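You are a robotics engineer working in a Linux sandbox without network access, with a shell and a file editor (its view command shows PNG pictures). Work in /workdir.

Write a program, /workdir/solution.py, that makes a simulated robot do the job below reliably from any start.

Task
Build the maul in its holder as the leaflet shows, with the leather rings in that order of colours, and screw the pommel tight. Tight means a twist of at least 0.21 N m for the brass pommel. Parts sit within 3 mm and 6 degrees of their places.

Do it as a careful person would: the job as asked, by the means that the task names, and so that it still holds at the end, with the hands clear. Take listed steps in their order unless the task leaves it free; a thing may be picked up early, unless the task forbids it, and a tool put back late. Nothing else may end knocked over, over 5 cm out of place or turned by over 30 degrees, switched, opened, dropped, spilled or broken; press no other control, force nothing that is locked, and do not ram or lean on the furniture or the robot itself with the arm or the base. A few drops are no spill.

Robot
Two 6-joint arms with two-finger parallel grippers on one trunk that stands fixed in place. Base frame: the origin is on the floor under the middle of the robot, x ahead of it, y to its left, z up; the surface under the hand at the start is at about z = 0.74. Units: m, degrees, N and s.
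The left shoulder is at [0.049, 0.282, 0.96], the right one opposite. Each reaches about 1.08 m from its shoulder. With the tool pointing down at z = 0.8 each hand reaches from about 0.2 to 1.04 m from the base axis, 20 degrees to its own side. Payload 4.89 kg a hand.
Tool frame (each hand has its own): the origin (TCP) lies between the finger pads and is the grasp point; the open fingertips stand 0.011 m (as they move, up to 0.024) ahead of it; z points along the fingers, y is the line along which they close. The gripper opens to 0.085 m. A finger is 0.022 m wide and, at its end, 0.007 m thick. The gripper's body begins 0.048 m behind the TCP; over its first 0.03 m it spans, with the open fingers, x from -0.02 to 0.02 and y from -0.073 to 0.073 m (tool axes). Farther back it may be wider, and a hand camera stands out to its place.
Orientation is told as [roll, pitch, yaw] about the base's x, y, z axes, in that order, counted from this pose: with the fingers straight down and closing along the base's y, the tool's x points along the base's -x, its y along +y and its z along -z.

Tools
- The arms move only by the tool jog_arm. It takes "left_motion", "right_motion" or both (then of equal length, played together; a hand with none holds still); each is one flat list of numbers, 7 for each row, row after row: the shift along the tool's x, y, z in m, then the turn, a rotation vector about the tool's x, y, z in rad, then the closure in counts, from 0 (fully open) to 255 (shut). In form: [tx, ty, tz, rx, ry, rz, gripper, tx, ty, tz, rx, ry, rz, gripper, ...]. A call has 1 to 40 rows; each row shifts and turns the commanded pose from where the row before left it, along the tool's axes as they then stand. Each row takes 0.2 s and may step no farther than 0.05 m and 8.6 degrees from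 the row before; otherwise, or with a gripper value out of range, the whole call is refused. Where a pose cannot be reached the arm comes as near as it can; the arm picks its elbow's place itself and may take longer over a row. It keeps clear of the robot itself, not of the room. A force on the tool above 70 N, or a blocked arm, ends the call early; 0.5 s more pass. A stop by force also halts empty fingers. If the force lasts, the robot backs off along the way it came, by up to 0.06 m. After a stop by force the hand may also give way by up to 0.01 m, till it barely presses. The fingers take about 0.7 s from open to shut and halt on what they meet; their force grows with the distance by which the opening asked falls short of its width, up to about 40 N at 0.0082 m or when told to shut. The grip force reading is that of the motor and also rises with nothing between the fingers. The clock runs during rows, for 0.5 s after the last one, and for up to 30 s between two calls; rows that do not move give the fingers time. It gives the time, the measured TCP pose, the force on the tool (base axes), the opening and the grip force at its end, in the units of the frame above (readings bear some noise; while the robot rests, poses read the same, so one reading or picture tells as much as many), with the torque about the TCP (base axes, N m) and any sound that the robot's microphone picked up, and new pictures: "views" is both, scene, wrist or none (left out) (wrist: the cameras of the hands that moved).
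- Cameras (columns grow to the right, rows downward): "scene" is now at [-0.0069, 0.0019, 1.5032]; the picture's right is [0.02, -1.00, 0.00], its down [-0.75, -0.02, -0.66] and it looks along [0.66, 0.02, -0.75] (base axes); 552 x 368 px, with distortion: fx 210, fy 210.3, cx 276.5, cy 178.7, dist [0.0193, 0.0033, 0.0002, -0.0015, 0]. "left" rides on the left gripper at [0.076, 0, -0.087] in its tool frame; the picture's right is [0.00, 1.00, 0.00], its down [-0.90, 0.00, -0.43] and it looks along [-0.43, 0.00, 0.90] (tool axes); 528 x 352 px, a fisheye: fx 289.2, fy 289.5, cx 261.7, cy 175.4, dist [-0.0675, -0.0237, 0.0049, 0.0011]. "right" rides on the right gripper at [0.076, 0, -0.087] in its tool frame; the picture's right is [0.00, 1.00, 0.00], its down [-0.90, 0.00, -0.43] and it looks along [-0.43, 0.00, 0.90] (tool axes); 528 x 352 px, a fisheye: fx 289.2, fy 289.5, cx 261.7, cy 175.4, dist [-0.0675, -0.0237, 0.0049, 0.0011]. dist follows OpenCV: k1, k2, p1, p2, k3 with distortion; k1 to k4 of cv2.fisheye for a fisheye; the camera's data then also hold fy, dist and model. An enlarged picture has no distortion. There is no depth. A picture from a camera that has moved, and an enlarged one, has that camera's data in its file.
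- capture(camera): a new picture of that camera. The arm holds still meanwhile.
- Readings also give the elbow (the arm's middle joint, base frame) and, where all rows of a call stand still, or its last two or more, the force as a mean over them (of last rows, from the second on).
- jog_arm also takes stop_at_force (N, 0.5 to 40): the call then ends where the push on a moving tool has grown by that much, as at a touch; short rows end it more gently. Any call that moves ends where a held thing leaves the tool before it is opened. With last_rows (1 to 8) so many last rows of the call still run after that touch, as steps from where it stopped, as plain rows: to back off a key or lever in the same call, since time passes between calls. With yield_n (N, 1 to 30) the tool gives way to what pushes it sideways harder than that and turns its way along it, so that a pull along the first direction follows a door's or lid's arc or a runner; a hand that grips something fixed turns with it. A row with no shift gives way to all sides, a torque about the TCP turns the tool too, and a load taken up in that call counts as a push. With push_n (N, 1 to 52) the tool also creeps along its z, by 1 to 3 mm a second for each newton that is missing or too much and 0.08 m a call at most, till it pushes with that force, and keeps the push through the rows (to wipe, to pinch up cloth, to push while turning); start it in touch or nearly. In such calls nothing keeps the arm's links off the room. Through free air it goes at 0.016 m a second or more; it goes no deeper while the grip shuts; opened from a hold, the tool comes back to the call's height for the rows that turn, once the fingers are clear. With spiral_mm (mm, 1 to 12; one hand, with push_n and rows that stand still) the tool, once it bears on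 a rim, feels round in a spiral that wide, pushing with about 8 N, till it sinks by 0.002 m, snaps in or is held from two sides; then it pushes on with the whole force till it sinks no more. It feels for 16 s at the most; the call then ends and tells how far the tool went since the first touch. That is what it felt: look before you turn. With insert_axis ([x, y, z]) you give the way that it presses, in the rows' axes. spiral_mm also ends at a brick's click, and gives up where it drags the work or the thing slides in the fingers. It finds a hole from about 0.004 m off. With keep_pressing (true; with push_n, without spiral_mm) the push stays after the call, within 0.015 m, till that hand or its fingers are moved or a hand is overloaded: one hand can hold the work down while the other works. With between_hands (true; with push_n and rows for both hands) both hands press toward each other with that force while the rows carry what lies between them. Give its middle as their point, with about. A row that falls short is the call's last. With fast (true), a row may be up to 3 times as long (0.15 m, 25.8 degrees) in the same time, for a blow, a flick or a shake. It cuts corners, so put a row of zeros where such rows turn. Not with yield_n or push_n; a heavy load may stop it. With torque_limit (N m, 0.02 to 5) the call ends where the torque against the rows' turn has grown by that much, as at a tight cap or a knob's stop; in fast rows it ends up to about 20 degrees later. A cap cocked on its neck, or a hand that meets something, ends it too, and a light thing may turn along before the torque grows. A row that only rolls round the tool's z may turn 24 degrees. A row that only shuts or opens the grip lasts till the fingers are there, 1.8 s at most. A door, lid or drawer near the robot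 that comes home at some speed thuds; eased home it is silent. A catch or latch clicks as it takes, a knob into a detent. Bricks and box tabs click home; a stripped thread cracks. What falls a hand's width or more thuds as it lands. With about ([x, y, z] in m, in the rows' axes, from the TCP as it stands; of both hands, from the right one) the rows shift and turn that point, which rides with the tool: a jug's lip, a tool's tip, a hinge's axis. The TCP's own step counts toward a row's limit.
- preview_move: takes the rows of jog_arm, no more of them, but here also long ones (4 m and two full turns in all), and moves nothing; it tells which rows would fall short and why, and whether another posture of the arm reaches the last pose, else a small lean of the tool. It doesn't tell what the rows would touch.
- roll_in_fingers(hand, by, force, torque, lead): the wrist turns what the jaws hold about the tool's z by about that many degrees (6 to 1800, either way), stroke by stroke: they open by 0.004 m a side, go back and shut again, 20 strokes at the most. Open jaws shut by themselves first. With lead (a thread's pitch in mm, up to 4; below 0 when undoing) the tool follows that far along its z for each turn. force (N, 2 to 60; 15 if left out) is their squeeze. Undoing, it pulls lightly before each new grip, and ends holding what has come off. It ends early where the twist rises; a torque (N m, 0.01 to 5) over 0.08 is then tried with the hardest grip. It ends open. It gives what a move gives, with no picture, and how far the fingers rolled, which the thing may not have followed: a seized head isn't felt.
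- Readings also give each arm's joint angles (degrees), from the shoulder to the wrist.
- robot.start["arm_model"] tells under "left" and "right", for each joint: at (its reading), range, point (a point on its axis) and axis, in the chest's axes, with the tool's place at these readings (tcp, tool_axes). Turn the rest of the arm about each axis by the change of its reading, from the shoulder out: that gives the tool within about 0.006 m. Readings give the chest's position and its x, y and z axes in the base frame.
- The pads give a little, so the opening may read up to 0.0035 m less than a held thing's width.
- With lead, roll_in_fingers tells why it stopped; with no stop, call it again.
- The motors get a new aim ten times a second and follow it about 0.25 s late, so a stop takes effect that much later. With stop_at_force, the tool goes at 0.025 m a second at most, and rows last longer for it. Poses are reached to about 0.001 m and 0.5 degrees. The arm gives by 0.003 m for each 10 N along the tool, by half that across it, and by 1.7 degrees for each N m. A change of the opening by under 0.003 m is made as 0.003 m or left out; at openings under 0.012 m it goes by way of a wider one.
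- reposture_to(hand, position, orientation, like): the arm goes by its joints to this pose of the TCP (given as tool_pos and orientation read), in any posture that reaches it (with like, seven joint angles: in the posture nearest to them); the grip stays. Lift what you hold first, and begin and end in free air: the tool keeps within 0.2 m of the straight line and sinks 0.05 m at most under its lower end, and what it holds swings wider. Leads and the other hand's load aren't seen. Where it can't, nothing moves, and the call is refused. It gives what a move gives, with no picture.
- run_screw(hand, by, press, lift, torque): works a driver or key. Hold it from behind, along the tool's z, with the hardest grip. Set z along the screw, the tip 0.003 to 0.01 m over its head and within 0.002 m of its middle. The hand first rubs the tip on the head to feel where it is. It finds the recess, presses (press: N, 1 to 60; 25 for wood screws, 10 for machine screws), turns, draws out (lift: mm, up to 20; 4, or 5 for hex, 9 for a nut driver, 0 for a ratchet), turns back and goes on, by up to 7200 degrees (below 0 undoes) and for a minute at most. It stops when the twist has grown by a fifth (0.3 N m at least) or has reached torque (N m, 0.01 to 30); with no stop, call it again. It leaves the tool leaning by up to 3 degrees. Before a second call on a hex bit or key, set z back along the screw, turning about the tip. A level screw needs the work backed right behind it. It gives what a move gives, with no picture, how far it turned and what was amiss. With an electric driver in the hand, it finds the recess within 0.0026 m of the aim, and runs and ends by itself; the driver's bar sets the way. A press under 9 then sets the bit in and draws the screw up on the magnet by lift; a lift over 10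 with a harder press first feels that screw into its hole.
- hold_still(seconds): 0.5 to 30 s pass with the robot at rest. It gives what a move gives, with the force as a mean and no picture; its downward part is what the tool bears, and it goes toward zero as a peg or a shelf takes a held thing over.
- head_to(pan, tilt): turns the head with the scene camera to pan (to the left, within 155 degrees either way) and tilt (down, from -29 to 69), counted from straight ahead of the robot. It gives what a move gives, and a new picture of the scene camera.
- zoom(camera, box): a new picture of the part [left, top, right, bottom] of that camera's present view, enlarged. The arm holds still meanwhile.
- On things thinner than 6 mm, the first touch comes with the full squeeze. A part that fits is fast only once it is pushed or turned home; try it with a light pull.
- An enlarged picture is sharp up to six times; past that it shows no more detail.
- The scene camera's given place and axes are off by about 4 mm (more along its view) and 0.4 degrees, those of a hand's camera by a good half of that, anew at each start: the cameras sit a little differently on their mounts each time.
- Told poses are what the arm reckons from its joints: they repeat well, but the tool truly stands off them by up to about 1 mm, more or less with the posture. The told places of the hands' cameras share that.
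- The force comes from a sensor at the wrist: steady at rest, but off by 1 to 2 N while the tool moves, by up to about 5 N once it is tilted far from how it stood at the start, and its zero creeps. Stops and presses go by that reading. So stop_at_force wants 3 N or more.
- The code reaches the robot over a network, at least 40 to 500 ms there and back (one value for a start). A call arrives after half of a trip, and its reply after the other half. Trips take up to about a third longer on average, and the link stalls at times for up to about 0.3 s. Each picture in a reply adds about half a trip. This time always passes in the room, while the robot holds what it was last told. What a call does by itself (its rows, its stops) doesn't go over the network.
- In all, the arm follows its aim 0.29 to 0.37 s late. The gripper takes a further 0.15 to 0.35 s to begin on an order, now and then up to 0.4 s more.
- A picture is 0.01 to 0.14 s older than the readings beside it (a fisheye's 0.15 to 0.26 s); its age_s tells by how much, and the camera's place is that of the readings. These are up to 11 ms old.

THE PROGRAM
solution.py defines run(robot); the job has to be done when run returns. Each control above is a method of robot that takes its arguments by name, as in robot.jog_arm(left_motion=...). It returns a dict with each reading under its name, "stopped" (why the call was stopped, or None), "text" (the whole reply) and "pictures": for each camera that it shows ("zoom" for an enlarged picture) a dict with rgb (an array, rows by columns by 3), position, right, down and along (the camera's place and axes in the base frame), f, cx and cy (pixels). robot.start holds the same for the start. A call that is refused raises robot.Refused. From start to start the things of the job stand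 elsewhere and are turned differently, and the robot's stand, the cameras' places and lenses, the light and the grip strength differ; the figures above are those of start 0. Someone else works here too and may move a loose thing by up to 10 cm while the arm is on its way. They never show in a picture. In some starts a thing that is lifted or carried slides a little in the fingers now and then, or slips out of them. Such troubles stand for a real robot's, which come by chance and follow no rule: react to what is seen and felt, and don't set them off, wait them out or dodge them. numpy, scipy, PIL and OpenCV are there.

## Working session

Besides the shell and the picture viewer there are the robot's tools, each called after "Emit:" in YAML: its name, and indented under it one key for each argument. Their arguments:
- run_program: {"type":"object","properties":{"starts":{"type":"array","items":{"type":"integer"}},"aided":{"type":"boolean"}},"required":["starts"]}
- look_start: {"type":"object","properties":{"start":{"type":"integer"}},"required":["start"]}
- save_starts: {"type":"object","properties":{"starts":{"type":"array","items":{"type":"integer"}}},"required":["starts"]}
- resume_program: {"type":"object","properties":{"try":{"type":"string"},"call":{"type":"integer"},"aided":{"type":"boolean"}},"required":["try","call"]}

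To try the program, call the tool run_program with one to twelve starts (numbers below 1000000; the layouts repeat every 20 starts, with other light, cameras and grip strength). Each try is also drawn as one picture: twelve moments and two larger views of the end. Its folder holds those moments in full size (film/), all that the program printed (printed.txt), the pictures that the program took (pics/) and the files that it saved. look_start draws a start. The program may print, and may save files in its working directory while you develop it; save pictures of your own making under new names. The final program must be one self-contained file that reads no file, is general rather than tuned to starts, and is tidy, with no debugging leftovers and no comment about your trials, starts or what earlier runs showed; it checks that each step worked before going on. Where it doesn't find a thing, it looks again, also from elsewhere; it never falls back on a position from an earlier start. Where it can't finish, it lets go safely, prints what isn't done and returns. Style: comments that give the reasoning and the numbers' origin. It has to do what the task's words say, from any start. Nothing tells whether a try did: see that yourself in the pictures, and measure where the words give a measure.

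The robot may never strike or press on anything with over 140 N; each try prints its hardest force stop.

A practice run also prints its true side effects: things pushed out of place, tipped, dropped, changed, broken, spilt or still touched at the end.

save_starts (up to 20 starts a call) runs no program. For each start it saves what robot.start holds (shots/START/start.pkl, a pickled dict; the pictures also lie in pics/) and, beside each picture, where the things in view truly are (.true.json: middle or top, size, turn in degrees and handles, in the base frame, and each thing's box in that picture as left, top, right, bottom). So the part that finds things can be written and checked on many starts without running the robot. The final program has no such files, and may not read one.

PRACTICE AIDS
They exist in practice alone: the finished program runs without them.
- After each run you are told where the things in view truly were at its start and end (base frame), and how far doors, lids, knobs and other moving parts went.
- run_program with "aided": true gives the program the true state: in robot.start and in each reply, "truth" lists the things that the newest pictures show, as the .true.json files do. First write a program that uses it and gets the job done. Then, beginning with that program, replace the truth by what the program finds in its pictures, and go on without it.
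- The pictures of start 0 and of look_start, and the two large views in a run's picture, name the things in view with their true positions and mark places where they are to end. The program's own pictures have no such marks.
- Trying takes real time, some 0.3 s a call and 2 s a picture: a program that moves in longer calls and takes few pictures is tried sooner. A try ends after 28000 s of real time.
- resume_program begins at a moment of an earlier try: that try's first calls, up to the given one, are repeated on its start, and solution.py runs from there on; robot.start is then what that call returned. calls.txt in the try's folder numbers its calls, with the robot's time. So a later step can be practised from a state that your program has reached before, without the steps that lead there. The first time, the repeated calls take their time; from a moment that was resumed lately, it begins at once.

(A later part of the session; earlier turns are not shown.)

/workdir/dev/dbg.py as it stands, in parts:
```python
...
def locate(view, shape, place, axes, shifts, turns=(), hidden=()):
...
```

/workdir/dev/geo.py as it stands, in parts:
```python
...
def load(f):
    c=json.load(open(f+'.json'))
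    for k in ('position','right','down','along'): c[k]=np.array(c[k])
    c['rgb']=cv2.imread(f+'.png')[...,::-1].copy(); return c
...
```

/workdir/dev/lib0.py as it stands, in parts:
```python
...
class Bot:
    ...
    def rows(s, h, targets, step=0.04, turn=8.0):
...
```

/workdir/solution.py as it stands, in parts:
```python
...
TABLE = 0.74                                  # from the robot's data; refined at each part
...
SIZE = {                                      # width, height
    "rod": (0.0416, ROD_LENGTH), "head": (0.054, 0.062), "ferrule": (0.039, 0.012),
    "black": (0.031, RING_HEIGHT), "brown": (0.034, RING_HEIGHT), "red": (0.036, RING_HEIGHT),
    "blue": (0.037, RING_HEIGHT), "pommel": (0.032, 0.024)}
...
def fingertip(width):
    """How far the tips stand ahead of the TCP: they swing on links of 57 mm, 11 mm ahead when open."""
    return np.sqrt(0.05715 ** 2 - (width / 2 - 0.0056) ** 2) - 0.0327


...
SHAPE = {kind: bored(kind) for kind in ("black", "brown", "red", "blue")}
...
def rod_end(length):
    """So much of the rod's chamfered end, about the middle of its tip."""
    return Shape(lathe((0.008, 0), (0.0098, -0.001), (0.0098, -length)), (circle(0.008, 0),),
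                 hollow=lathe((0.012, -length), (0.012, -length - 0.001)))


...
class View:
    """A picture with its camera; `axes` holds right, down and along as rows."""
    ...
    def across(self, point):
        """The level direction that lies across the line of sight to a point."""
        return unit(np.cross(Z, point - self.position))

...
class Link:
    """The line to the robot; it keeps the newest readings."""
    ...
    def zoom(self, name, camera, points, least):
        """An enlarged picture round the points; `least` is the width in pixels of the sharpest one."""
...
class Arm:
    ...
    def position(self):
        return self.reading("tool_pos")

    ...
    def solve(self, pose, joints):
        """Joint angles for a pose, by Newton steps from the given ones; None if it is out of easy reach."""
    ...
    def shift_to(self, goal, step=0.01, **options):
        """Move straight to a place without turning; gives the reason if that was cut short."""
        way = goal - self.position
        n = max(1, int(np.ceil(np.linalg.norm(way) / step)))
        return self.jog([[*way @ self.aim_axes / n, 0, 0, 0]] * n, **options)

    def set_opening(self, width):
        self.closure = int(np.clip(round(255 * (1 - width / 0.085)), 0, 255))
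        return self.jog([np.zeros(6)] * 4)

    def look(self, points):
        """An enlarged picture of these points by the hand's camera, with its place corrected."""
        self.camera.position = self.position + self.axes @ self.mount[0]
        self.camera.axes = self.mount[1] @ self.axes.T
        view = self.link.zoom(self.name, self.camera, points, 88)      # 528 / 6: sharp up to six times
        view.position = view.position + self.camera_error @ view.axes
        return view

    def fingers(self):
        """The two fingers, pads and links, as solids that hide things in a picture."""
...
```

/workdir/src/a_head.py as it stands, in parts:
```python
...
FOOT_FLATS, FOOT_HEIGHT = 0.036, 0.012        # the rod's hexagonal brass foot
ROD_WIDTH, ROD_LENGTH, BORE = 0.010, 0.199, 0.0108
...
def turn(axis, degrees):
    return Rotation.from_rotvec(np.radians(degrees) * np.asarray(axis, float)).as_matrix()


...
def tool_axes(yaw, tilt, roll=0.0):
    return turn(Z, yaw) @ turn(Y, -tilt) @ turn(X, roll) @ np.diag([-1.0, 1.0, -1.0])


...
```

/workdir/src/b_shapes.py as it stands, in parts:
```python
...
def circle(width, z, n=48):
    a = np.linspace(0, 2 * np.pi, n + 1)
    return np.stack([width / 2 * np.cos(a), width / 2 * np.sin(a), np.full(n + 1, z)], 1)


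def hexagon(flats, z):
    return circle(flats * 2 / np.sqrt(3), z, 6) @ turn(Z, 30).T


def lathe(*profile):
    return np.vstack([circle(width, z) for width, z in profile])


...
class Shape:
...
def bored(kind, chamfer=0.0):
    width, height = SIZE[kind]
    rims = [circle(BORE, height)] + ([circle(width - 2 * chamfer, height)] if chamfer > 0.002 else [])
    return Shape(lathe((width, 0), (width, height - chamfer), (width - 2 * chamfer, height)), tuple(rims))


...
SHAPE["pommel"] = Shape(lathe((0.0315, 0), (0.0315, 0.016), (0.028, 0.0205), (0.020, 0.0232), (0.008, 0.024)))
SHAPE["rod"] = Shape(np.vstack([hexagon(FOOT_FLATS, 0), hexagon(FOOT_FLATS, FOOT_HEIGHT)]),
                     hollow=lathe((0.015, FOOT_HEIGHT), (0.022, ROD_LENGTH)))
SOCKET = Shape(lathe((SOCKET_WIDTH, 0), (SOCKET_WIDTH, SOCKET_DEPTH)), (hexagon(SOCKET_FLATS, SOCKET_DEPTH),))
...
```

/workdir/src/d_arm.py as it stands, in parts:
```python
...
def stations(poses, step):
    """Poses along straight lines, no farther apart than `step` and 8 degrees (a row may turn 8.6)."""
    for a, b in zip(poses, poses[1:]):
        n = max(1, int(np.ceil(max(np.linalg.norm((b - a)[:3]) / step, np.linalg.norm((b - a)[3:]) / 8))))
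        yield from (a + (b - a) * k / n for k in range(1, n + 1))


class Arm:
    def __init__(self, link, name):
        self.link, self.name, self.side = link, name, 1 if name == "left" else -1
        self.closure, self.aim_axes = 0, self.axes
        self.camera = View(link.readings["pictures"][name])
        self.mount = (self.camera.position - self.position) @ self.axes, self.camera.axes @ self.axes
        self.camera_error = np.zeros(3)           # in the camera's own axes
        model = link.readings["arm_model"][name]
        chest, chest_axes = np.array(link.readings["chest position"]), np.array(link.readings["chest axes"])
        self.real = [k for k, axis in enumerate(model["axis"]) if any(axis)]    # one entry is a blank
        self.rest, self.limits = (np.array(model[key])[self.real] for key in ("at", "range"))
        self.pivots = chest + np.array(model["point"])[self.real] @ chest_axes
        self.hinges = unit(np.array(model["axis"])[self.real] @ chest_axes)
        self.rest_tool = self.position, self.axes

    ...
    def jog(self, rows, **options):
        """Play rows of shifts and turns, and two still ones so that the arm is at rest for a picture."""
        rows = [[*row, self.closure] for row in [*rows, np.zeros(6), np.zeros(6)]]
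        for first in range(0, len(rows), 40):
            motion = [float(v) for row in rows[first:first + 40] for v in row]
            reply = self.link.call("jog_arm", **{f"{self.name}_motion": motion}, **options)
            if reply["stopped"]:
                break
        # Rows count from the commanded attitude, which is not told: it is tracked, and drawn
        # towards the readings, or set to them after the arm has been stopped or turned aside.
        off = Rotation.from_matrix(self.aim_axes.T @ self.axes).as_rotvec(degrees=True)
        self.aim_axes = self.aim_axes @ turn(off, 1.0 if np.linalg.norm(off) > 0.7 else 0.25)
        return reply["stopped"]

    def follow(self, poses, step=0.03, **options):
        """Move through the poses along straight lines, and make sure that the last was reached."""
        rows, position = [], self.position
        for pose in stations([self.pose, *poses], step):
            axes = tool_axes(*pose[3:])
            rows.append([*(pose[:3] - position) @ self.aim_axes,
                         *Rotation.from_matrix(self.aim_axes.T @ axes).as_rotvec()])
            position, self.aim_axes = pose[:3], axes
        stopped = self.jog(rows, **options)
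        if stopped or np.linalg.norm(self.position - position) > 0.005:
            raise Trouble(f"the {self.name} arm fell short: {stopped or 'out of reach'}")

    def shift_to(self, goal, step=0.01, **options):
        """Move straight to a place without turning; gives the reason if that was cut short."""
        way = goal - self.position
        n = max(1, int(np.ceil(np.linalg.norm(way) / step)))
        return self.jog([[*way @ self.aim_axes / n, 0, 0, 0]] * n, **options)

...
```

View /workdir/pics/v.png

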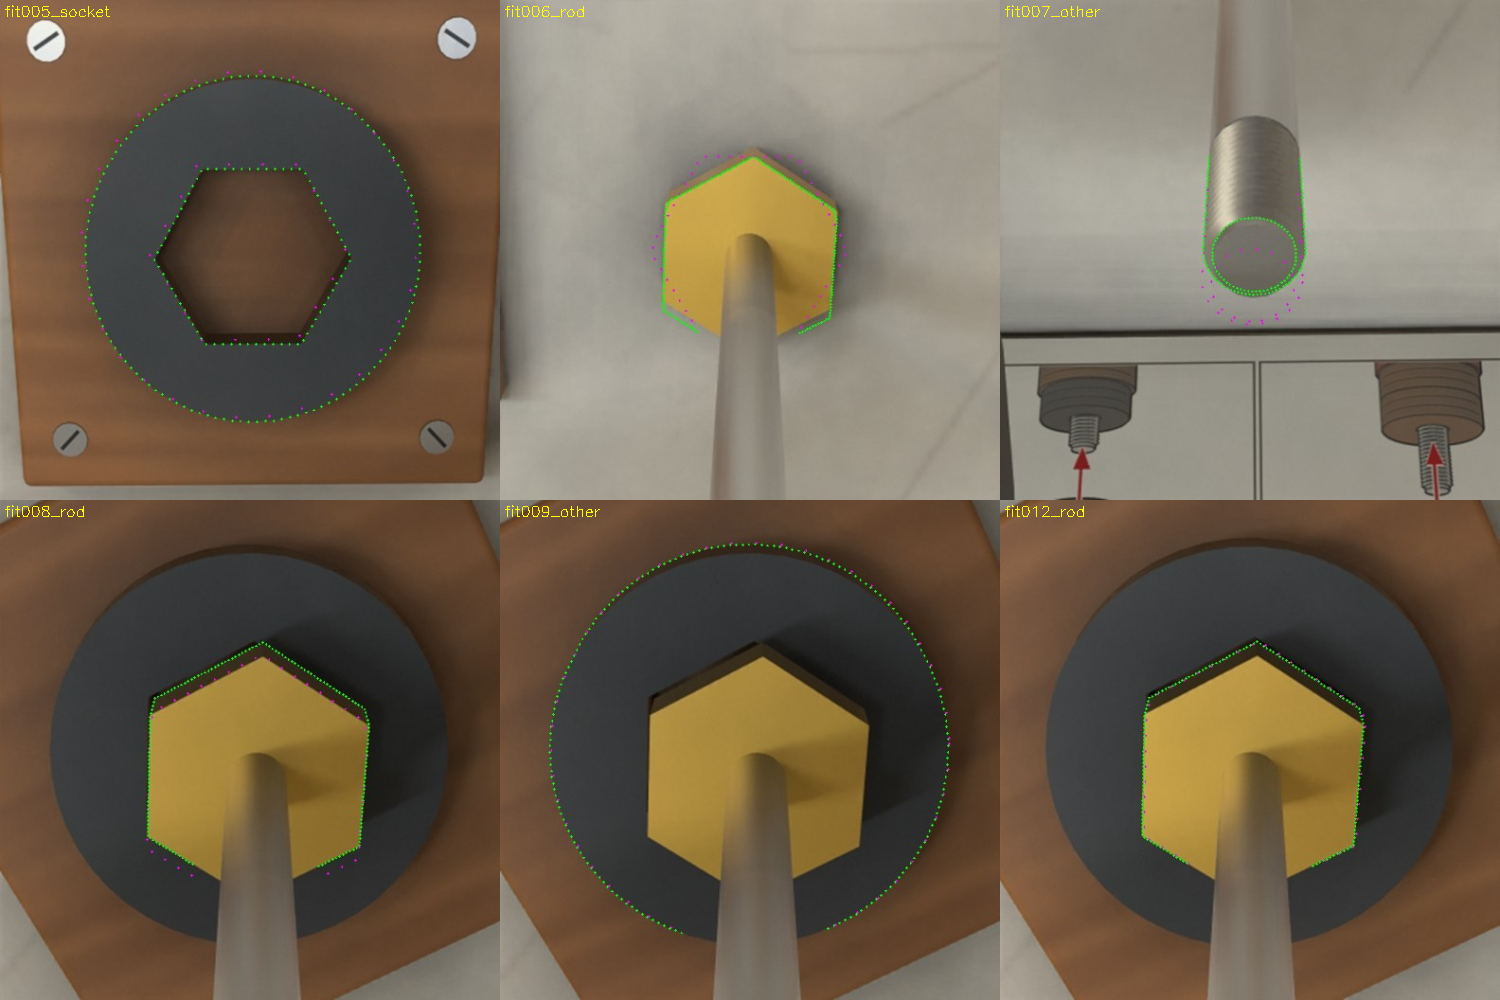

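View /workdir/start0/pics/000_scene.png

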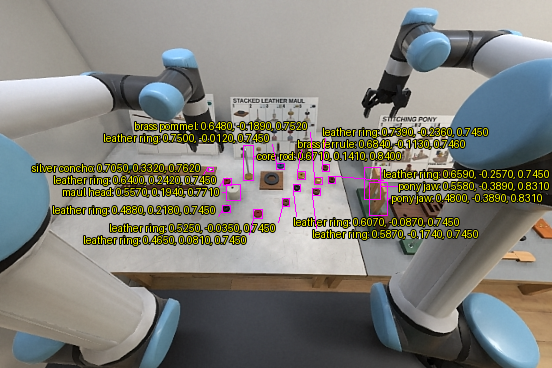

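```bash
cd /workdir; python3 - <<'E'
import json
t=json.load(open([f for f in __import__('glob').glob('shots/0/**/*scene*.true.json',recursive=True)][0]))
t=t['things'] if isinstance(t,dict) else t
for x in t: print({k:v for k,v in x.items() if k not in('box',)})
E
python3 - <<'E'
import re
p='/workdir/src/d_arm.py'; s=open(p).read()
s=s.replace("self.closure, self.aim_axes = 0, self.axes","self.closure, self.aim, self.aim_axes = 0, self.position, self.axes")
old=s[s.index("        # Rows count from the commanded attitude"):s.index("    def follow(")]
new='''        # Rows count from the commanded pose, which is not told. It is tracked and drawn part of the
        # way towards the readings, which scatter round it by 0.3 mm and 0.2 degrees from move to
        # move; after the arm has been stopped or turned aside it is set to them.
        off = self.position - self.aim
        self.aim = self.aim + off * (1.0 if reply["stopped"] or np.linalg.norm(off) > 0.0015 else 0.4)
        off = Rotation.from_matrix(self.aim_axes.T @ self.axes).as_rotvec(degrees=True)
        self.aim_axes = self.aim_axes @ turn(off, 1.0 if np.linalg.norm(off) > 0.7 else 0.25)
        return reply["stopped"]

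'''
s=s.replace(old,new)
s=s.replace('''        rows, position = [], self.position
        for pose in stations([self.pose, *poses], step):
            axes = tool_axes(*pose[3:])
            rows.append([*(pose[:3] - position) @ self.aim_axes,
                         *Rotation.from_matrix(self.aim_axes.T @ axes).as_rotvec()])
            position, self.aim_axes = pose[:3], axes
        stopped = self.jog(rows, **options)
        if stopped or np.linalg.norm(self.position - position) > 0.005:''','''        rows = []
        for pose in stations([self.pose, *poses], step):
            axes = tool_axes(*pose[3:])
            rows.append([*(pose[:3] - self.aim) @ self.aim_axes,
                         *Rotation.from_matrix(self.aim_axes.T @ axes).as_rotvec()])
            self.aim, self.aim_axes = pose[:3], axes
        stopped = self.jog(rows, **options)
        if stopped or np.linalg.norm(self.position - poses[-1][:3]) > 0.005:''')
s=s.replace('''        way = goal - self.position
''','''        way, self.aim = goal - self.aim, goal
''')
open(p,'w').write(s)
p='/workdir/src/b_shapes.py'; s=open(p).read()
s=s.replace('''SHAPE["rod"] = Shape(np.vstack([hexagon(FOOT_FLATS, 0), hexagon(FOOT_FLATS, FOOT_HEIGHT)]),
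                     hollow=''','''SHAPE["rod"] = Shape(np.vstack([hexagon(FOOT_FLATS, 0), hexagon(FOOT_FLATS, FOOT_HEIGHT)]),
                     (hexagon(FOOT_FLATS, FOOT_HEIGHT),), hollow=''')
s=s.replace('''    rims = [circle(BORE, height)] + ([circle(width - 2 * chamfer, height)] if chamfer > 0.002 else [])
    return Shape(lathe((width, 0), (width, height - chamfer), (width - 2 * chamfer, height)), tuple(rims))''','''    return Shape(lathe((width, 0), (width, height - chamfer), (width - 2 * chamfer, height)),
                 (circle(BORE, height), circle(width - 2 * chamfer, height)))''')
open(p,'w').write(s)
E
```

```text
{'name': 'core rod', 'centre': [0.671, 0.141, 0.84], 'size': [0.042, 0.036, 0.199], 'yaw': -3.0, 'tilt': 0, 'foot_top_z': [0.74, 0.939]}
{'name': 'maul head', 'centre': [0.557, 0.194, 0.771], 'size': [0.054, 0.054, 0.062], 'yaw': -12.0, 'tilt': 0, 'foot_top_z': [0.74, 0.802]}
{'name': 'brass ferrule', 'centre': [0.684, -0.113, 0.746], 'size': [0.039, 0.039, 0.012], 'yaw': 171.0, 'tilt': 0, 'foot_top_z': [0.74, 0.752]}
{'name': 'leather ring', 'centre': [0.607, -0.087, 0.745], 'size': [0.031, 0.031, 0.011], 'yaw': -33.0, 'tilt': 0, 'foot_top_z': [0.74, 0.751]}
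{'name': 'leather ring', 'centre': [0.525, -0.035, 0.745], 'size': [0.034, 0.034, 0.011], 'yaw': -28.0, 'tilt': 0, 'foot_top_z': [0.74, 0.751]}
{'name': 'leather ring', 'centre': [0.587, -0.174, 0.745], 'size': [0.034, 0.034, 0.011], 'yaw': -97.0, 'tilt': 0, 'foot_top_z': [0.74, 0.751]}
{'name': 'leather ring', 'centre': [0.64, 0.242, 0.745], 'size': [0.036, 0.036, 0.011], 'yaw': 89.0, 'tilt': 0, 'foot_top_z': [0.74, 0.751]}
{'name': 'leather ring', 'centre': [0.75, -0.012, 0.745], 'size': [0.037, 0.037, 0.011], 'yaw': -103.0, 'tilt': 0, 'foot_top_z': [0.74, 0.751]}
{'name': 'leather ring', 'centre': [0.465, 0.081, 0.745], 'size': [0.036, 0.036, 0.011], 'yaw': -145.0, 'tilt': 0, 'foot_top_z': [0.74, 0.751]}
{'name': 'leather ring', 'centre': [0.739, -0.236, 0.745], 'size': [0.034, 0.034, 0.011], 'yaw': -126.0, 'tilt': 0, 'foot_top_z': [0.74, 0.751]}
{'name': 'leather ring', 'centre': [0.659, -0.257, 0.745], 'size': [0.034, 0.034, 0.011], 'yaw': 123.0, 'tilt': 0, 'foot_top_z': [0.74, 0.751]}
{'name': 'leather ring', 'centre': [0.488, 0.218, 0.745], 'size': [0.031, 0.031, 0.011], 'yaw': 24.0, 'tilt': 0, 'foot_top_z': [0.74, 0.751]}
{'name': 'brass pommel', 'centre': [0.648, -0.189, 0.752], 'size': [0.032, 0.032, 0.024], 'yaw': 16.0, 'tilt': 0, 'foot_top_z': [0.74, 0.764]}
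{'name': 'pony jaw', 'centre': [0.558, -0.389, 0.831], 'size': [0.028, 0.044, 0.168], 'yaw': -90.0, 'tilt': 0, 'foot_top_z': [0.747, 0.915]}
{'name': 'silver concho', 'centre': [0.705, 0.332, 0.762], 'size': [0.023, 0.023, 0.011], 'yaw': 90.0, 'tilt': 0, 'foot_top_z': [0.757, 0.768]}
{'name': 'pony jaw', 'centre': [0.48, -0.389, 0.831], 'size': [0.028, 0.044, 0.168], 'yaw': -90.0, 'tilt': 0, 'foot_top_z': [0.747, 0.915]}
```

```bash
cd /workdir; cat > dev/e7.py <<'E'
def P(p,yaw,tilt): return np.array([*p,yaw,tilt],float)
def heading(yaw): return turn(Z,yaw)[:,0]
def grip_pose(kind, place, yaw, tilt):
    width, height = SIZE[kind]
    corner = np.array([0.011 if tilt else 0, 0, fingertip(width)])
    low = {'head':0.030,'pommel':0.004}.get(kind,0.0018)
    point = place + Z*low - (0.002 if tilt else 0)*heading(yaw)
    return P(point - tool_axes(yaw,tilt)@corner, yaw, tilt)
def solid(kind,place,axes=np.eye(3),grow=1.0): return place+SHAPE[kind].body*[grow,grow,1]@axes.T
def measure(a,kind,place,reach):
    w,h=SIZE[kind]
    v=a.look(place+lathe((w+2*reach+0.006,-0.003),(w+2*reach+0.006,h+0.003)))
    return locate(v,SHAPE[kind],place,np.eye(3),[(X,reach),(Y,reach),(Z,.0015)],hidden=a.fingers())
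def pick(a,kind,place,yaw,tilt):
    w,h=SIZE[kind]
    a.closure=int(255*(1-(w+0.018)/0.085))
    g=grip_pose(kind,place,yaw,tilt)
    a.follow([P([*a.position[:2],1.06],*a.pose[3:]),P([*g[:2],1.06],yaw,tilt),g+[0,0,0.06,0,0]])
    f=measure(a,kind,place,0.008)
    g=grip_pose(kind,f.place,yaw,tilt)
    a.follow([g+[0,0,0.02,0,0]])
    f=measure(a,kind,f.place,0.003)
    g=grip_pose(kind,f.place,yaw,tilt)
    a.shift_to(g[:3],0.005,stop_at_force=6)
    held=((f.place-a.position)@a.axes, a.axes.T@f.axes)
    a.set_opening(w-0.009)
    a.shift_to(a.position+Z*0.05)
    return held
def compare(a,o,kind,held,tip):
    w,h=SIZE[kind]
    place,axes=a.position+a.axes@held[0],a.axes@held[1]
    rows,vals,gaps=[],[],[]; tilt=np.zeros(3)
    for c in (a,o):
        v=c.look(np.vstack([solid(kind,place+Z*0.003,axes,1.3),tip+lathe((0.02,-0.025))]))
        ac=v.across(tip); sight=np.cross(ac,Z)
        hid=a.fingers()+o.fingers()
        f=locate(v,SHAPE[kind],place,axes,[(ac,.004),(Z,.004),(sight,.003)],[(sight,3)],hidden=hid)
        t=locate(v,rod_end(0.022),tip,np.eye(3),[(ac,.004),(Z,.004),(sight,.001)],hidden=hid+[solid(kind,f.place,f.axes)])
        rows.append(ac[:2]); vals.append((t.place-f.place)@ac); gaps.append(f.place[2]-t.place[2])
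    off=np.linalg.solve(rows,vals)
    print('off',off*1000,'gaps',np.array(gaps)*1000)
    return off,gaps
def thread(a,o,kind,held,tip,seat,tilt,bias=0,release=None):
    yaw=-45*a.side
    Q=tool_axes(yaw,tilt)
    hov=tip+Z*0.025-Q@held[0]
    a.follow([P([*a.position[:2],1.03],*a.pose[3:]),P([*hov[:2],1.03],yaw,tilt),P(hov,yaw,tilt)])
    o.closure=0
    post=P(tip+Z*0.03-0.12*heading(-yaw),-yaw,36)
    o.follow([post])
    off,gaps=compare(a,o,kind,held,tip)
    a.link.zoom('scene',a.link.scene,[tip+Z*0.02],92)
    a.shift_to(a.position+[*off,-0.005])
    off,gaps=compare(a,o,kind,held,tip)
    gap=gaps[1]
    start=a.position+[off[0]+bias,off[1],0]
    a.shift_to(start-Z*(gap-0.003))
    if kind=='pommel': return start-Z*gap
    st=a.shift_to(start-Z*(gap+0.012),0.001,stop_at_force=4)
    print('entered',(start[2]-gap-a.position[2])*1000,st)
    if st and start[2]-gap-a.position[2]<0.003:
        a.shift_to(a.position+Z*0.01); start=start-X*bias
        a.shift_to(start-Z*(gap-0.003))
        st=a.shift_to(start-Z*(gap+0.012),0.001,stop_at_force=4)
    depth=tip[2]-seat
    go=depth+0.002 if tilt else min(depth+0.002,0.062)
    if release is not None: go=release
    else:
        a.shift_to(start-Z*(gap+go-0.008),0.005,stop_at_force=15)
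        st=a.shift_to(start-Z*(gap+go),0.001,stop_at_force=4)
    print('depth',(start[2]-gap-a.position[2])*1000,'of',depth*1000)
    a.set_opening(SIZE[kind][0]+0.02)
    if tilt: a.shift_to(a.position-0.05*heading(yaw)+Z*0.01)
    a.follow([P([*a.position[:2],1.0],yaw,tilt),P(tip+Z*0.03-0.12*heading(yaw),yaw,36)])
def run(robot):
    now=dict(robot.start); robot.start=pickle.load(open('/workdir/shots/0/start.pkl','rb'))
    L=Link(robot); l,r=Arm(L,'left'),Arm(L,'right'); L.scene=View(L.readings['pictures']['scene'])
    L.readings.update(now)
    for a in (l,r): a.aim,a.aim_axes=a.position,a.axes
    l.camera_error=np.array([-0.05,2.27,1.84])/1000; r.camera_error=np.array([-0.79,-0.4,2.01])/1000
    tip=np.array([0.65,0.03,0.951]); seat=0.764
    todo=[('head',l,0.557,0.194,0,36,0,None),('ferrule',r,0.684,-0.113,0,36,0,None),('black',r,0.607,-0.087,0,36,0.0005,None),
      ('brown',r,0.525,-0.035,0,36,0.001,None),('brown',r,0.587,-0.174,0,0,0.0013,0.012),('red',l,0.64,0.242,0,0,0.0016,None),('blue',r,0.75,-0.012,45,0,0.002,None),
      ('red',l,0.465,0.081,0,0,0,None),('brown',r,0.739,-0.236,0,0,0,None),('brown',r,0.659,-0.257,0,0,0,None),('black',l,0.488,0.218,0,0,0,None),('pommel',r,0.648,-0.189,0,0,0,None)]
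    for kind,a,x,y,yaw,tilt,bias,rel in todo:
        o=l if a is r else r
        print('=====',kind,tilt,bias)
        o.follow([P([*o.position[:2],1.06],*o.pose[3:]),P([0.5,o.side*0.36,1.08],-30*o.side,20)])
        held=pick(a,kind,np.array([x,y,TABLE]),yaw,tilt)
        thread(a,o,kind,held,tip,seat,tilt,bias,rel)
        seat+=SIZE[kind][1]
E
cat src/[a-d]_*.py dev/dbg.py dev/e7.py > solution.py; cat runs/009_start0/calls.txt | tail -8 | cut -c1-150
```

```text
23 38.4 s zoom
24 40.0 s jog_arm
25 40.1 s zoom
26 41.7 s jog_arm
27 45.4 s jog_arm
28 47.7 s jog_arm
29 50.4 s jog_arm
30 50.5 s capture
```

Emit:
resume_program:
  try: "009_start0"
  call: 29
  aided: true

```text
start 0: the program ran to its end; ended at 569 s after 261 calls; force stops 0; side effects: maul pommel is still touched; picture: runs/010_start0/film.png
truly, at the start (base frame, m): core rod middle [0.671, 0.141, 0.84], turned -3.0 degrees; maul head middle [0.557, 0.194, 0.771], turned -12.0 degrees; brass ferrule middle [0.684, -0.113, 0.746], turned 171.0 degrees; leather ring middle [0.607, -0.087, 0.745], turned -33.0 degrees; leather ring middle [0.525, -0.035, 0.745], turned -28.0 degrees; leather ring middle [0.587, -0.174, 0.745], turned -97.0 degrees; leather ring middle [0.64, 0.242, 0.745], turned 89.0 degrees; leather ring middle [0.75, -0.012, 0.745], turned -103.0 degrees; leather ring middle [0.465, 0.081, 0.745], turned -145.0 degrees; leather ring middle [0.739, -0.236, 0.745], turned -126.0 degrees; leather ring middle [0.659, -0.257, 0.745], turned 123.0 degrees; leather ring middle [0.488, 0.218, 0.745], turned 24.0 degrees; brass pommel middle [0.648, -0.189, 0.752], turned 16.0 degrees; pony jaw middle [0.558, -0.389, 0.831], turned -90.0 degrees; silver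 concho middle [0.705, 0.332, 0.762], turned 90.0 degrees; pony jaw middle [0.48, -0.389, 0.831], turned -90.0 degrees
truly, at the end (base frame, m): core rod middle [0.65, 0.03, 0.852], turned -30.0 degrees; maul head middle [0.651, 0.03, 0.796], turned -57.0 degrees; brass ferrule middle [0.65, 0.031, 0.833], turned -145.0 degrees; leather ring middle [0.651, 0.03, 0.844], turned 11.0 degrees; leather ring middle [0.65, 0.03, 0.855], turned 18.0 degrees; leather ring middle [0.65, 0.03, 0.866], turned -60.0 degrees; leather ring middle [0.65, 0.03, 0.877], turned 44.0 degrees; leather ring middle [0.651, 0.03, 0.888], turned -111.0 degrees; leather ring middle [0.65, 0.03, 0.899], turned 171.0 degrees; leather ring middle [0.65, 0.03, 0.91], turned -81.0 degrees; leather ring middle [0.651, 0.03, 0.921], turned 168.0 degrees; leather ring middle [0.65, 0.03, 0.932], turned -21.0 degrees; brass pommel middle [0.65, 0.03, 0.965], turned 61.0 degrees; maul leaflet middle [0.895, 0.022, 0.873], turned -89.0 degrees; silver concho middle [0.705, 0.332, 0.762], turned 90.0 degrees; leather rosette middle [0.705, 0.394, 0.759], turned -90.0 degrees
 along as the tool got"]
depth 23.718068370655377 of 27.399999999999537
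#243 537.8 jog_ l [652.   29.5 951.2] [0.0, 0.1, -44.9] F [0.96, -0.2, 1.43] T [0.02, 0.12, 0.02] w 0.0517 0.1   
#244 540.3 jog_ l [565.3 114.6 981.1] [0.2, -35.9, -44.9] F [2.08, 0.13, 2.18] T [0.17, 0.38, -0.11] w 0.0517 0.1   
===== pommel 0 0
#245 543.8 jog_ l [ 499.6  360.1 1080.1] [-0.1, -20.2, -30.1] F [1.6, 0.28, 2.1] T [0.16, 0.33, 0.0] w 0.0517 0.0   
#246 548.8 jog_ r [ 648.2 -189.1  827. ] [-0.1, -0.1, -0.1] F [-0.55, -0.09, 0.05] T [0.05, -0.11, 0.01] w 0.0504 0.1   
   fit111 pommel sup 0.76 at [ 648.56 -188.5   740.54] d [0.56 0.5  0.54] rot [0. 0. 0.]
#248 550.5 jog_ r [ 648.4 -189.1  787.9] [-0.1, -0.1, -0.1] F [-0.5, -0.11, 0.12] T [0.05, -0.05, 0.01] w 0.0504 0.2   
   fit112 pommel sup 0.72 at [ 648.28 -188.63  740.8 ] d [-0.28 -0.13  0.26] rot [0. 0. 0.]
#250 552.7 jog_ r [ 648.2 -189.2  768.2] [-0.1, -0.1, -0.1] F [0.45, -0.3, 0.05] T [0.05, 0.08, 0.03] w 0.0504 0.1 {'stop_at_force': 6}  
#251 555.2 jog_ r [ 648.3 -189.2  768.3] [-0.1, -0.1, -0.1] F [0.44, -0.29, 0.02] T [0.04, 0.06, 0.03] w 0.0304 31.1   
#252 557.5 jog_ r [ 648.4 -189.   818.2] [-0.1, -0.1, -0.1] F [-0.44, -0.13, -1.2] T [0.01, -0.13, 0.0] w 0.0304 31.3   
#253 562.1 jog_ r [ 649.3   30.4 1003.8] [0.0, 0.3, 45.3] F [0.15, 0.0, -1.46] T [0.06, 0.02, 0.02] w 0.0304 31.7   
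#254 565.2 jog_ l [564.4 114.6 980.5] [0.0, -35.9, -44.9] F [3.02, -0.53, 2.5] T [0.2, 0.46, -0.12] w 0.0851 0.0   
   fit113 pommel sup 0.96 at [649.89  30.82 974.6 ] d [ 1.    0.47 -1.5 ] rot [-0.02 -0.02 -0.  ]
   fit114 other sup 0.95 at [649.26  29.66 952.44] d [-0.74 -0.34  1.44] rot [0. 0. 0.]
   fit115 pommel sup 0.89 at [648.49  31.92 975.84] d [-0.39  1.57 -0.26] rot [ 0.05 -0.05 -0.  ]
   fit116 other sup 0.73 at [653.53  28.4  950.93] d [ 3.53 -1.6  -0.07] rot [0. 0. 0.]
off [0.98 0.5 ] gaps [22.16 24.91]
#258 567.2 jog_ r [649.9  30.3 998.5] [0.0, 0.3, 45.3] F [0.24, -0.21, -1.06] T [0.06, 0.04, 0.02] w 0.0304 32.0   
   fit117 pommel sup 0.97 at [650.15  30.72 969.63] d [ 0.77  0.06 -1.46] rot [ 0.02  0.02 -0.  ]
   fit118 other sup 0.00 at [650.  30. 951.] d [0. 0. 0.] rot [0. 0. 0.]
   fit119 pommel sup 0.88 at [648.69  32.3  971.05] d [-0.69  1.64 -0.05] rot [ 0.09 -0.09 -0.  ]
   fit120 other sup 0.72 at [653.14  28.81 951.11] d [ 3.14 -1.19  0.11] rot [0. 0. 0.]
off [0.73 0.2 ] gaps [18.63 19.94]
#261 569.3 jog_ r [649.9  30.4 981.2] [0.0, 0.3, 45.3] F [0.08, -0.28, -1.3] T [0.08, 0.0, 0.02] w 0.0304 31.7
```

```bash
cd /workdir; grep -E "=====|^off|entered|depth|stop_at" runs/010_start0/printed.txt | cut -c1-175 | sed 's/stopped in row/STOP/; s/(.*//' | head -150
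```

```text
===== head 36 0
#6 61.2 jog_ l [553.7 193.3 792.9] [-0.1, -36.0, -0.1] F [3.13, 0.07, 0.56] T [0.05, 0.4, 0.01] w 0.0724 0.0 {'stop_at_force': 6}  
off [2.69 0.67] gaps [29.73 25.67]
off [-0.27 -0.09] gaps [25.49 23.35]
#18 82.4 jog_ l [648.9  32.7 989. ] [-0.3, -35.9, -44.6] F [2.09, 0.36, 0.04] T [0.12, 0.37, -0.12] w 0.0532 39.5 {'stop_at_force': 4}  
entered 11.952343706697622 None
#19 90.3 jog_ l [649.1  32.6 820.8] [-0.3, -36.0, -44.6] F [1.93, 0.47, 0.09] T [0.11, 0.35, -0.13] w 0.0532 39.4 {'stop_at_force': 15}  
#20 92.3 jog_ l [649.   32.8 818.1] [-0.2, -36.0, -44.6] F [2.6, 0.0, 1.6] T [0.13, 0.34, -0.15] w 0.0532 39.6 {'stop_at_force': 4} STOP 7 
depth 182.85234370669755 of 186.99999999999994
===== ferrule 36 0
#29 112.0 jog_ r [ 678.8 -112.7  767.4] [-0.3, -35.9, 0.0] F [-0.33, -0.61, 0.96] T [0.09, -0.01, 0.08] w 0.0572 0.1 {'stop_at_force': 6}  
off [0.46 0.99] gaps [23.38 25.58]
off [ 0.58 -0.26] gaps [19.03 21.17]
#41 132.7 jog_ r [645.9  26.  964.8] [0.1, -36.1, 45.0] F [-0.76, -0.07, -0.18] T [-0.03, -0.07, -0.03] w 0.0385 39.0 {'stop_at_force': 4}  
entered 12.934394475776267 None
#42 138.2 jog_ r [646.1  26.8 859. ] [0.1, -36.0, 45.0] F [-0.44, -0.17, 0.1] T [-0.04, -0.02, 0.0] w 0.0385 39.5 {'stop_at_force': 15}  
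#43 140.7 jog_ r [646.4  26.6 854.3] [0.1, -36.1, 45.0] F [-0.8, -1.0, 1.2] T [0.12, -0.08, 0.05] w 0.0385 38.4 {'stop_at_force': 4} STOP 9 
depth 123.43439447577632 of 124.99999999999989
===== black 36 0.0005
#52 160.3 jog_ r [601.  -87.6 767.6] [-0.1, -35.9, 0.3] F [-0.31, -0.68, 1.05] T [0.06, 0.05, 0.07] w 0.0488 0.0 {'stop_at_force': 6}  
off [-0.28  1.08] gaps [24.24 25.98]
off [-0.19 -0.03] gaps [19.25 20.79]
#64 180.6 jog_ r [646.2  25.9 965.9] [0.0, -36.0, 44.9] F [0.16, -0.95, 1.84] T [0.04, 0.15, 0.12] w 0.0308 32.7 {'stop_at_force': 4}  
entered 11.511431772701751 None
#65 185.7 jog_ r [646.2  25.2 871.5] [0.0, -36.0, 44.9] F [-0.41, -0.57, 1.09] T [0.03, 0.03, 0.06] w 0.0308 32.8 {'stop_at_force': 15}  
#66 188.1 jog_ r [646.3  25.5 866.7] [0.0, -36.0, 44.9] F [0.4, -0.7, 2.1] T [0.02, 0.1, 0.11] w 0.0308 32.3 {'stop_at_force': 4} STOP 9 
depth 110.7114317727017 of 112.99999999999987
===== brown 36 0.001
#75 207.5 jog_ r [519.2 -34.8 767.7] [-0.3, -36.0, 0.2] F [-0.17, -1.05, 1.28] T [0.16, 0.05, 0.13] w 0.0508 0.1 {'stop_at_force': 6}  
off [1.06 1.31] gaps [24.12 25.56]
off [0.25 0.23] gaps [19.19 20.72]
#87 227.9 jog_ r [647.2  26.2 966. ] [0.4, -36.1, 44.6] F [0.23, -0.47, 1.87] T [-0.03, 0.14, 0.09] w 0.0341 32.0 {'stop_at_force': 4}  
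entered 11.880534892201645 None
#88 232.4 jog_ r [647.1  26.2 881.6] [0.4, -36.1, 44.6] F [-0.42, -0.53, 1.79] T [-0.01, 0.04, 0.05] w 0.0341 32.6 {'stop_at_force': 15}  
#89 234.5 jog_ r [647.2  26.3 878. ] [0.4, -36.1, 44.6] F [-0.8, -1.7, 2.2] T [0.12, -0.02, 0.1] w 0.0341 32.1 {'stop_at_force': 4} STOP 8 
depth 99.88053489220161 of 102.29999999999984
===== brown 0 0.0013
#98 254.3 jog_ r [ 588.8 -175.   763.6] [-0.1, -0.2, 0.1] F [-0.43, -0.15, 0.09] T [0.05, -0.08, 0.01] w 0.0539 0.1 {'stop_at_force': 6}  
off [0.72 2.11] gaps [25.2  27.22]
off [-0.45  0.09] gaps [20.54 22.06]
#110 274.9 jog_ r [652.5  31.9 962.8] [-0.1, 0.0, 44.9] F [0.05, -0.07, 0.48] T [0.01, 0.1, 0.03] w 0.0337 39.9 {'stop_at_force': 4}  
entered 11.335779276197112 None
depth 11.335779276197112 of 91.5999999999998
===== red 0 0.0016
#118 292.8 jog_ l [642.8 242.9 763.5] [-0.2, 0.2, -0.2] F [1.14, -1.56, 0.58] T [0.24, 0.14, 0.02] w 0.0543 0.1 {'stop_at_force': 6}  
off [ 1.78 -1.49] gaps [25.11 26.3 ]
off [-0.12  0.37] gaps [19.87 21.19]
#130 313.5 jog_ l [653.3  28.7 961.5] [-0.2, 0.0, -44.9] F [0.27, -0.32, 0.96] T [0.13, 0.11, 0.02] w 0.0361 39.2 {'stop_at_force': 4}  
entered 12.709957722675579 None
#131 316.5 jog_ l [653.   29.1 920.8] [-0.2, 0.0, -44.9] F [1.02, 0.45, 0.33] T [-0.04, 0.19, 0.02] w 0.0361 39.2 {'stop_at_force': 15}  
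#132 319.4 jog_ l [653.1  29.1 912.1] [-0.2, 0.0, -44.9] F [1.15, 0.1, 0.41] T [-0.03, 0.14, 0.02] w 0.0361 39.1 {'stop_at_force': 4}  
depth 62.10995772267558 of 80.89999999999975
===== blue 0 0.002
#140 336.6 jog_ r [750.5 -11.  764.2] [0.1, -0.1, 45.1] F [-0.31, -0.54, 0.7] T [0.06, -0.03, 0.03] w 0.0552 0.0 {'stop_at_force': 6}  
off [1.36 0.21] gaps [25.18 26.57]
off [0.49 0.02] gaps [21.14 22.64]
#152 356.9 jog_ r [652.7  30.8 963.3] [0.1, -0.1, 45.1] F [-0.84, 0.28, 0.37] T [-0.06, 0.0, 0.01] w 0.0367 39.6 {'stop_at_force': 4}  
entered 11.362058298883483 None
#153 359.8 jog_ r [652.4  30.9 921.1] [0.1, -0.1, 45.1] F [-0.16, -0.21, -0.2] T [-0.03, 0.04, 0.0] w 0.0367 40.0 {'stop_at_force': 15}  
#154 362.8 jog_ r [652.7  30.9 912.7] [0.1, -0.1, 45.1] F [-0.53, -0.39, 1.33] T [-0.02, 0.09, 0.01] w 0.0367 38.9 {'stop_at_force': 4}  
depth 61.96205829888357 of 70.1999999999997
===== red 0 0
#162 380.6 jog_ l [467.4  82.1 763.7] [0.3, 0.0, -0.1] F [1.05, -0.1, 1.59] T [0.0, 0.14, 0.03] w 0.0543 0.0 {'stop_at_force': 6}  
off [ 0.72 -2.62] gaps [25.57 26.89]
off [-0.27 -0.87] gaps [21.16 22.56]
#174 401.5 jog_ l [651.5  29.4 963.1] [0.0, 0.0, -44.7] F [0.3, -0.5, 1.1] T [0.04, 0.03, 0.02] w 0.0356 39.0 {'stop_at_force': 4}  
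entered 11.44305068667084 None
#175 404.4 jog_ l [651.6  29.4 921.8] [0.0, 0.0, -44.7] F [0.31, -0.67, 0.89] T [0.08, 0.02, 0.01] w 0.0356 39.0 {'stop_at_force': 15}  
#176 406.7 jog_ l [651.8  29.5 917.9] [0.0, 0.0, -44.7] F [0.1, -0.6, 1.8] T [0.07, 0.03, 0.02] w 0.0356 39.1 {'stop_at_force': 4} STOP 8 
depth 56.64305068667075 of 59.499999999999666
===== brown 0 0
#184 424.6 jog_ r [ 740.7 -235.5  764.1] [0.0, 0.3, 0.1] F [0.04, -0.43, 0.62] T [0.07, 0.04, 0.02] w 0.0524 0.0 {'stop_at_force': 6}  
off [0.82 0.35] gaps [24.19 26.05]
off [-0.1   0.04] gaps [18.68 20.12]
#196 445.6 jog_ r [651.3  30.8 961.6] [-0.1, -0.1, 45.1] F [-0.08, -0.02, 0.29] T [0.0, -0.04, 0.02] w 0.0337 39.1 {'stop_at_force': 4}  
entered 12.484875700169207 None
#197 448.1 jog_ r [651.3  31.  931. ] [-0.1, -0.1, 45.1] F [-0.08, -0.27, 0.45] T [0.08, 0.0, 0.02] w 0.0337 39.4 {'stop_at_force': 15}  
#198 449.9 jog_ r [651.4  31.1 928.4] [-0.1, -0.1, 45.1] F [0.7, 0.0, 2.0] T [-0.02, 0.1, 0.01] w 0.0337 38.9 {'stop_at_force': 4} STOP 6 
depth 45.684875700169215 of 48.79999999999962
===== brown 0 0
#206 467.7 jog_ r [ 660.1 -256.5  763.4] [0.0, -0.1, 0.0] F [-0.06, -0.32, 0.85] T [0.04, 0.03, 0.01] w 0.0517 0.1 {'stop_at_force': 6}  
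off [0.91 1.44] gaps [26.2  26.77]
off [-0.04  0.33] gaps [20.09 21.61]
#218 489.0 jog_ r [651.1  30.4 962.3] [0.2, 0.1, 44.9] F [-0.69, 0.31, 0.17] T [-0.02, -0.1, 0.01] w 0.0341 32.5 {'stop_at_force': 4}  
entered 11.587001208484438 None
#219 491.1 jog_ r [651.2  30.2 941.1] [0.2, 0.1, 44.9] F [-0.13, 0.14, 0.19] T [-0.04, -0.01, 0.02] w 0.0341 32.7 {'stop_at_force': 15}  
#220 493.0 jog_ r [651.4  30.2 939.1] [0.2, 0.1, 44.9] F [-0.3, -0.1, 1.7] T [0.0, -0.03, 0.02] w 0.0341 33.3 {'stop_at_force': 4} STOP 6 
depth 34.78700120848443 of 38.09999999999958
===== black 0 0
#228 510.8 jog_ l [490.1 218.6 764.4] [-0.1, 0.2, 0.0] F [1.27, -0.2, 1.18] T [0.02, 0.17, 0.02] w 0.0493 0.1 {'stop_at_force': 6}  
off [ 1.23 -0.12] gaps [23.45 26.07]
off [-0.54 -0.13] gaps [19.24 19.88]
#240 531.9 jog_ l [652.   29.7 963.1] [0.0, 0.1, -44.9] F [1.23, -0.14, 1.86] T [0.05, 0.15, 0.03] w 0.0308 38.9 {'stop_at_force': 4}  
entered 11.818068370655466 None
#241 533.4 jog_ l [652.   29.6 953.8] [0.0, 0.1, -44.9] F [1.14, -0.36, 1.13] T [0.06, 0.17, 0.02] w 0.0308 39.2 {'stop_at_force': 15}  
#242 535.4 jog_ l [652.   29.5 951.2] [0.0, 0.1, -44.9] F [1.1, -0.2, 2.1] T [0.02, 0.18, 0.02] w 0.0308 39.4 {'stop_at_force': 4} STOP 7 
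depth 23.718068370655377 of 27.399999999999537
===== pommel 0 0
#250 552.7 jog_ r [ 648.2 -189.2  768.2] [-0.1, -0.1, -0.1] F [0.45, -0.3, 0.05] T [0.05, 0.08, 0.03] w 0.0504 0.1 {'stop_at_force': 6}  
off [0.98 0.5 ] gaps [22.16 24.91]
off [0.73 0.2 ] gaps [18.63 19.94]
```

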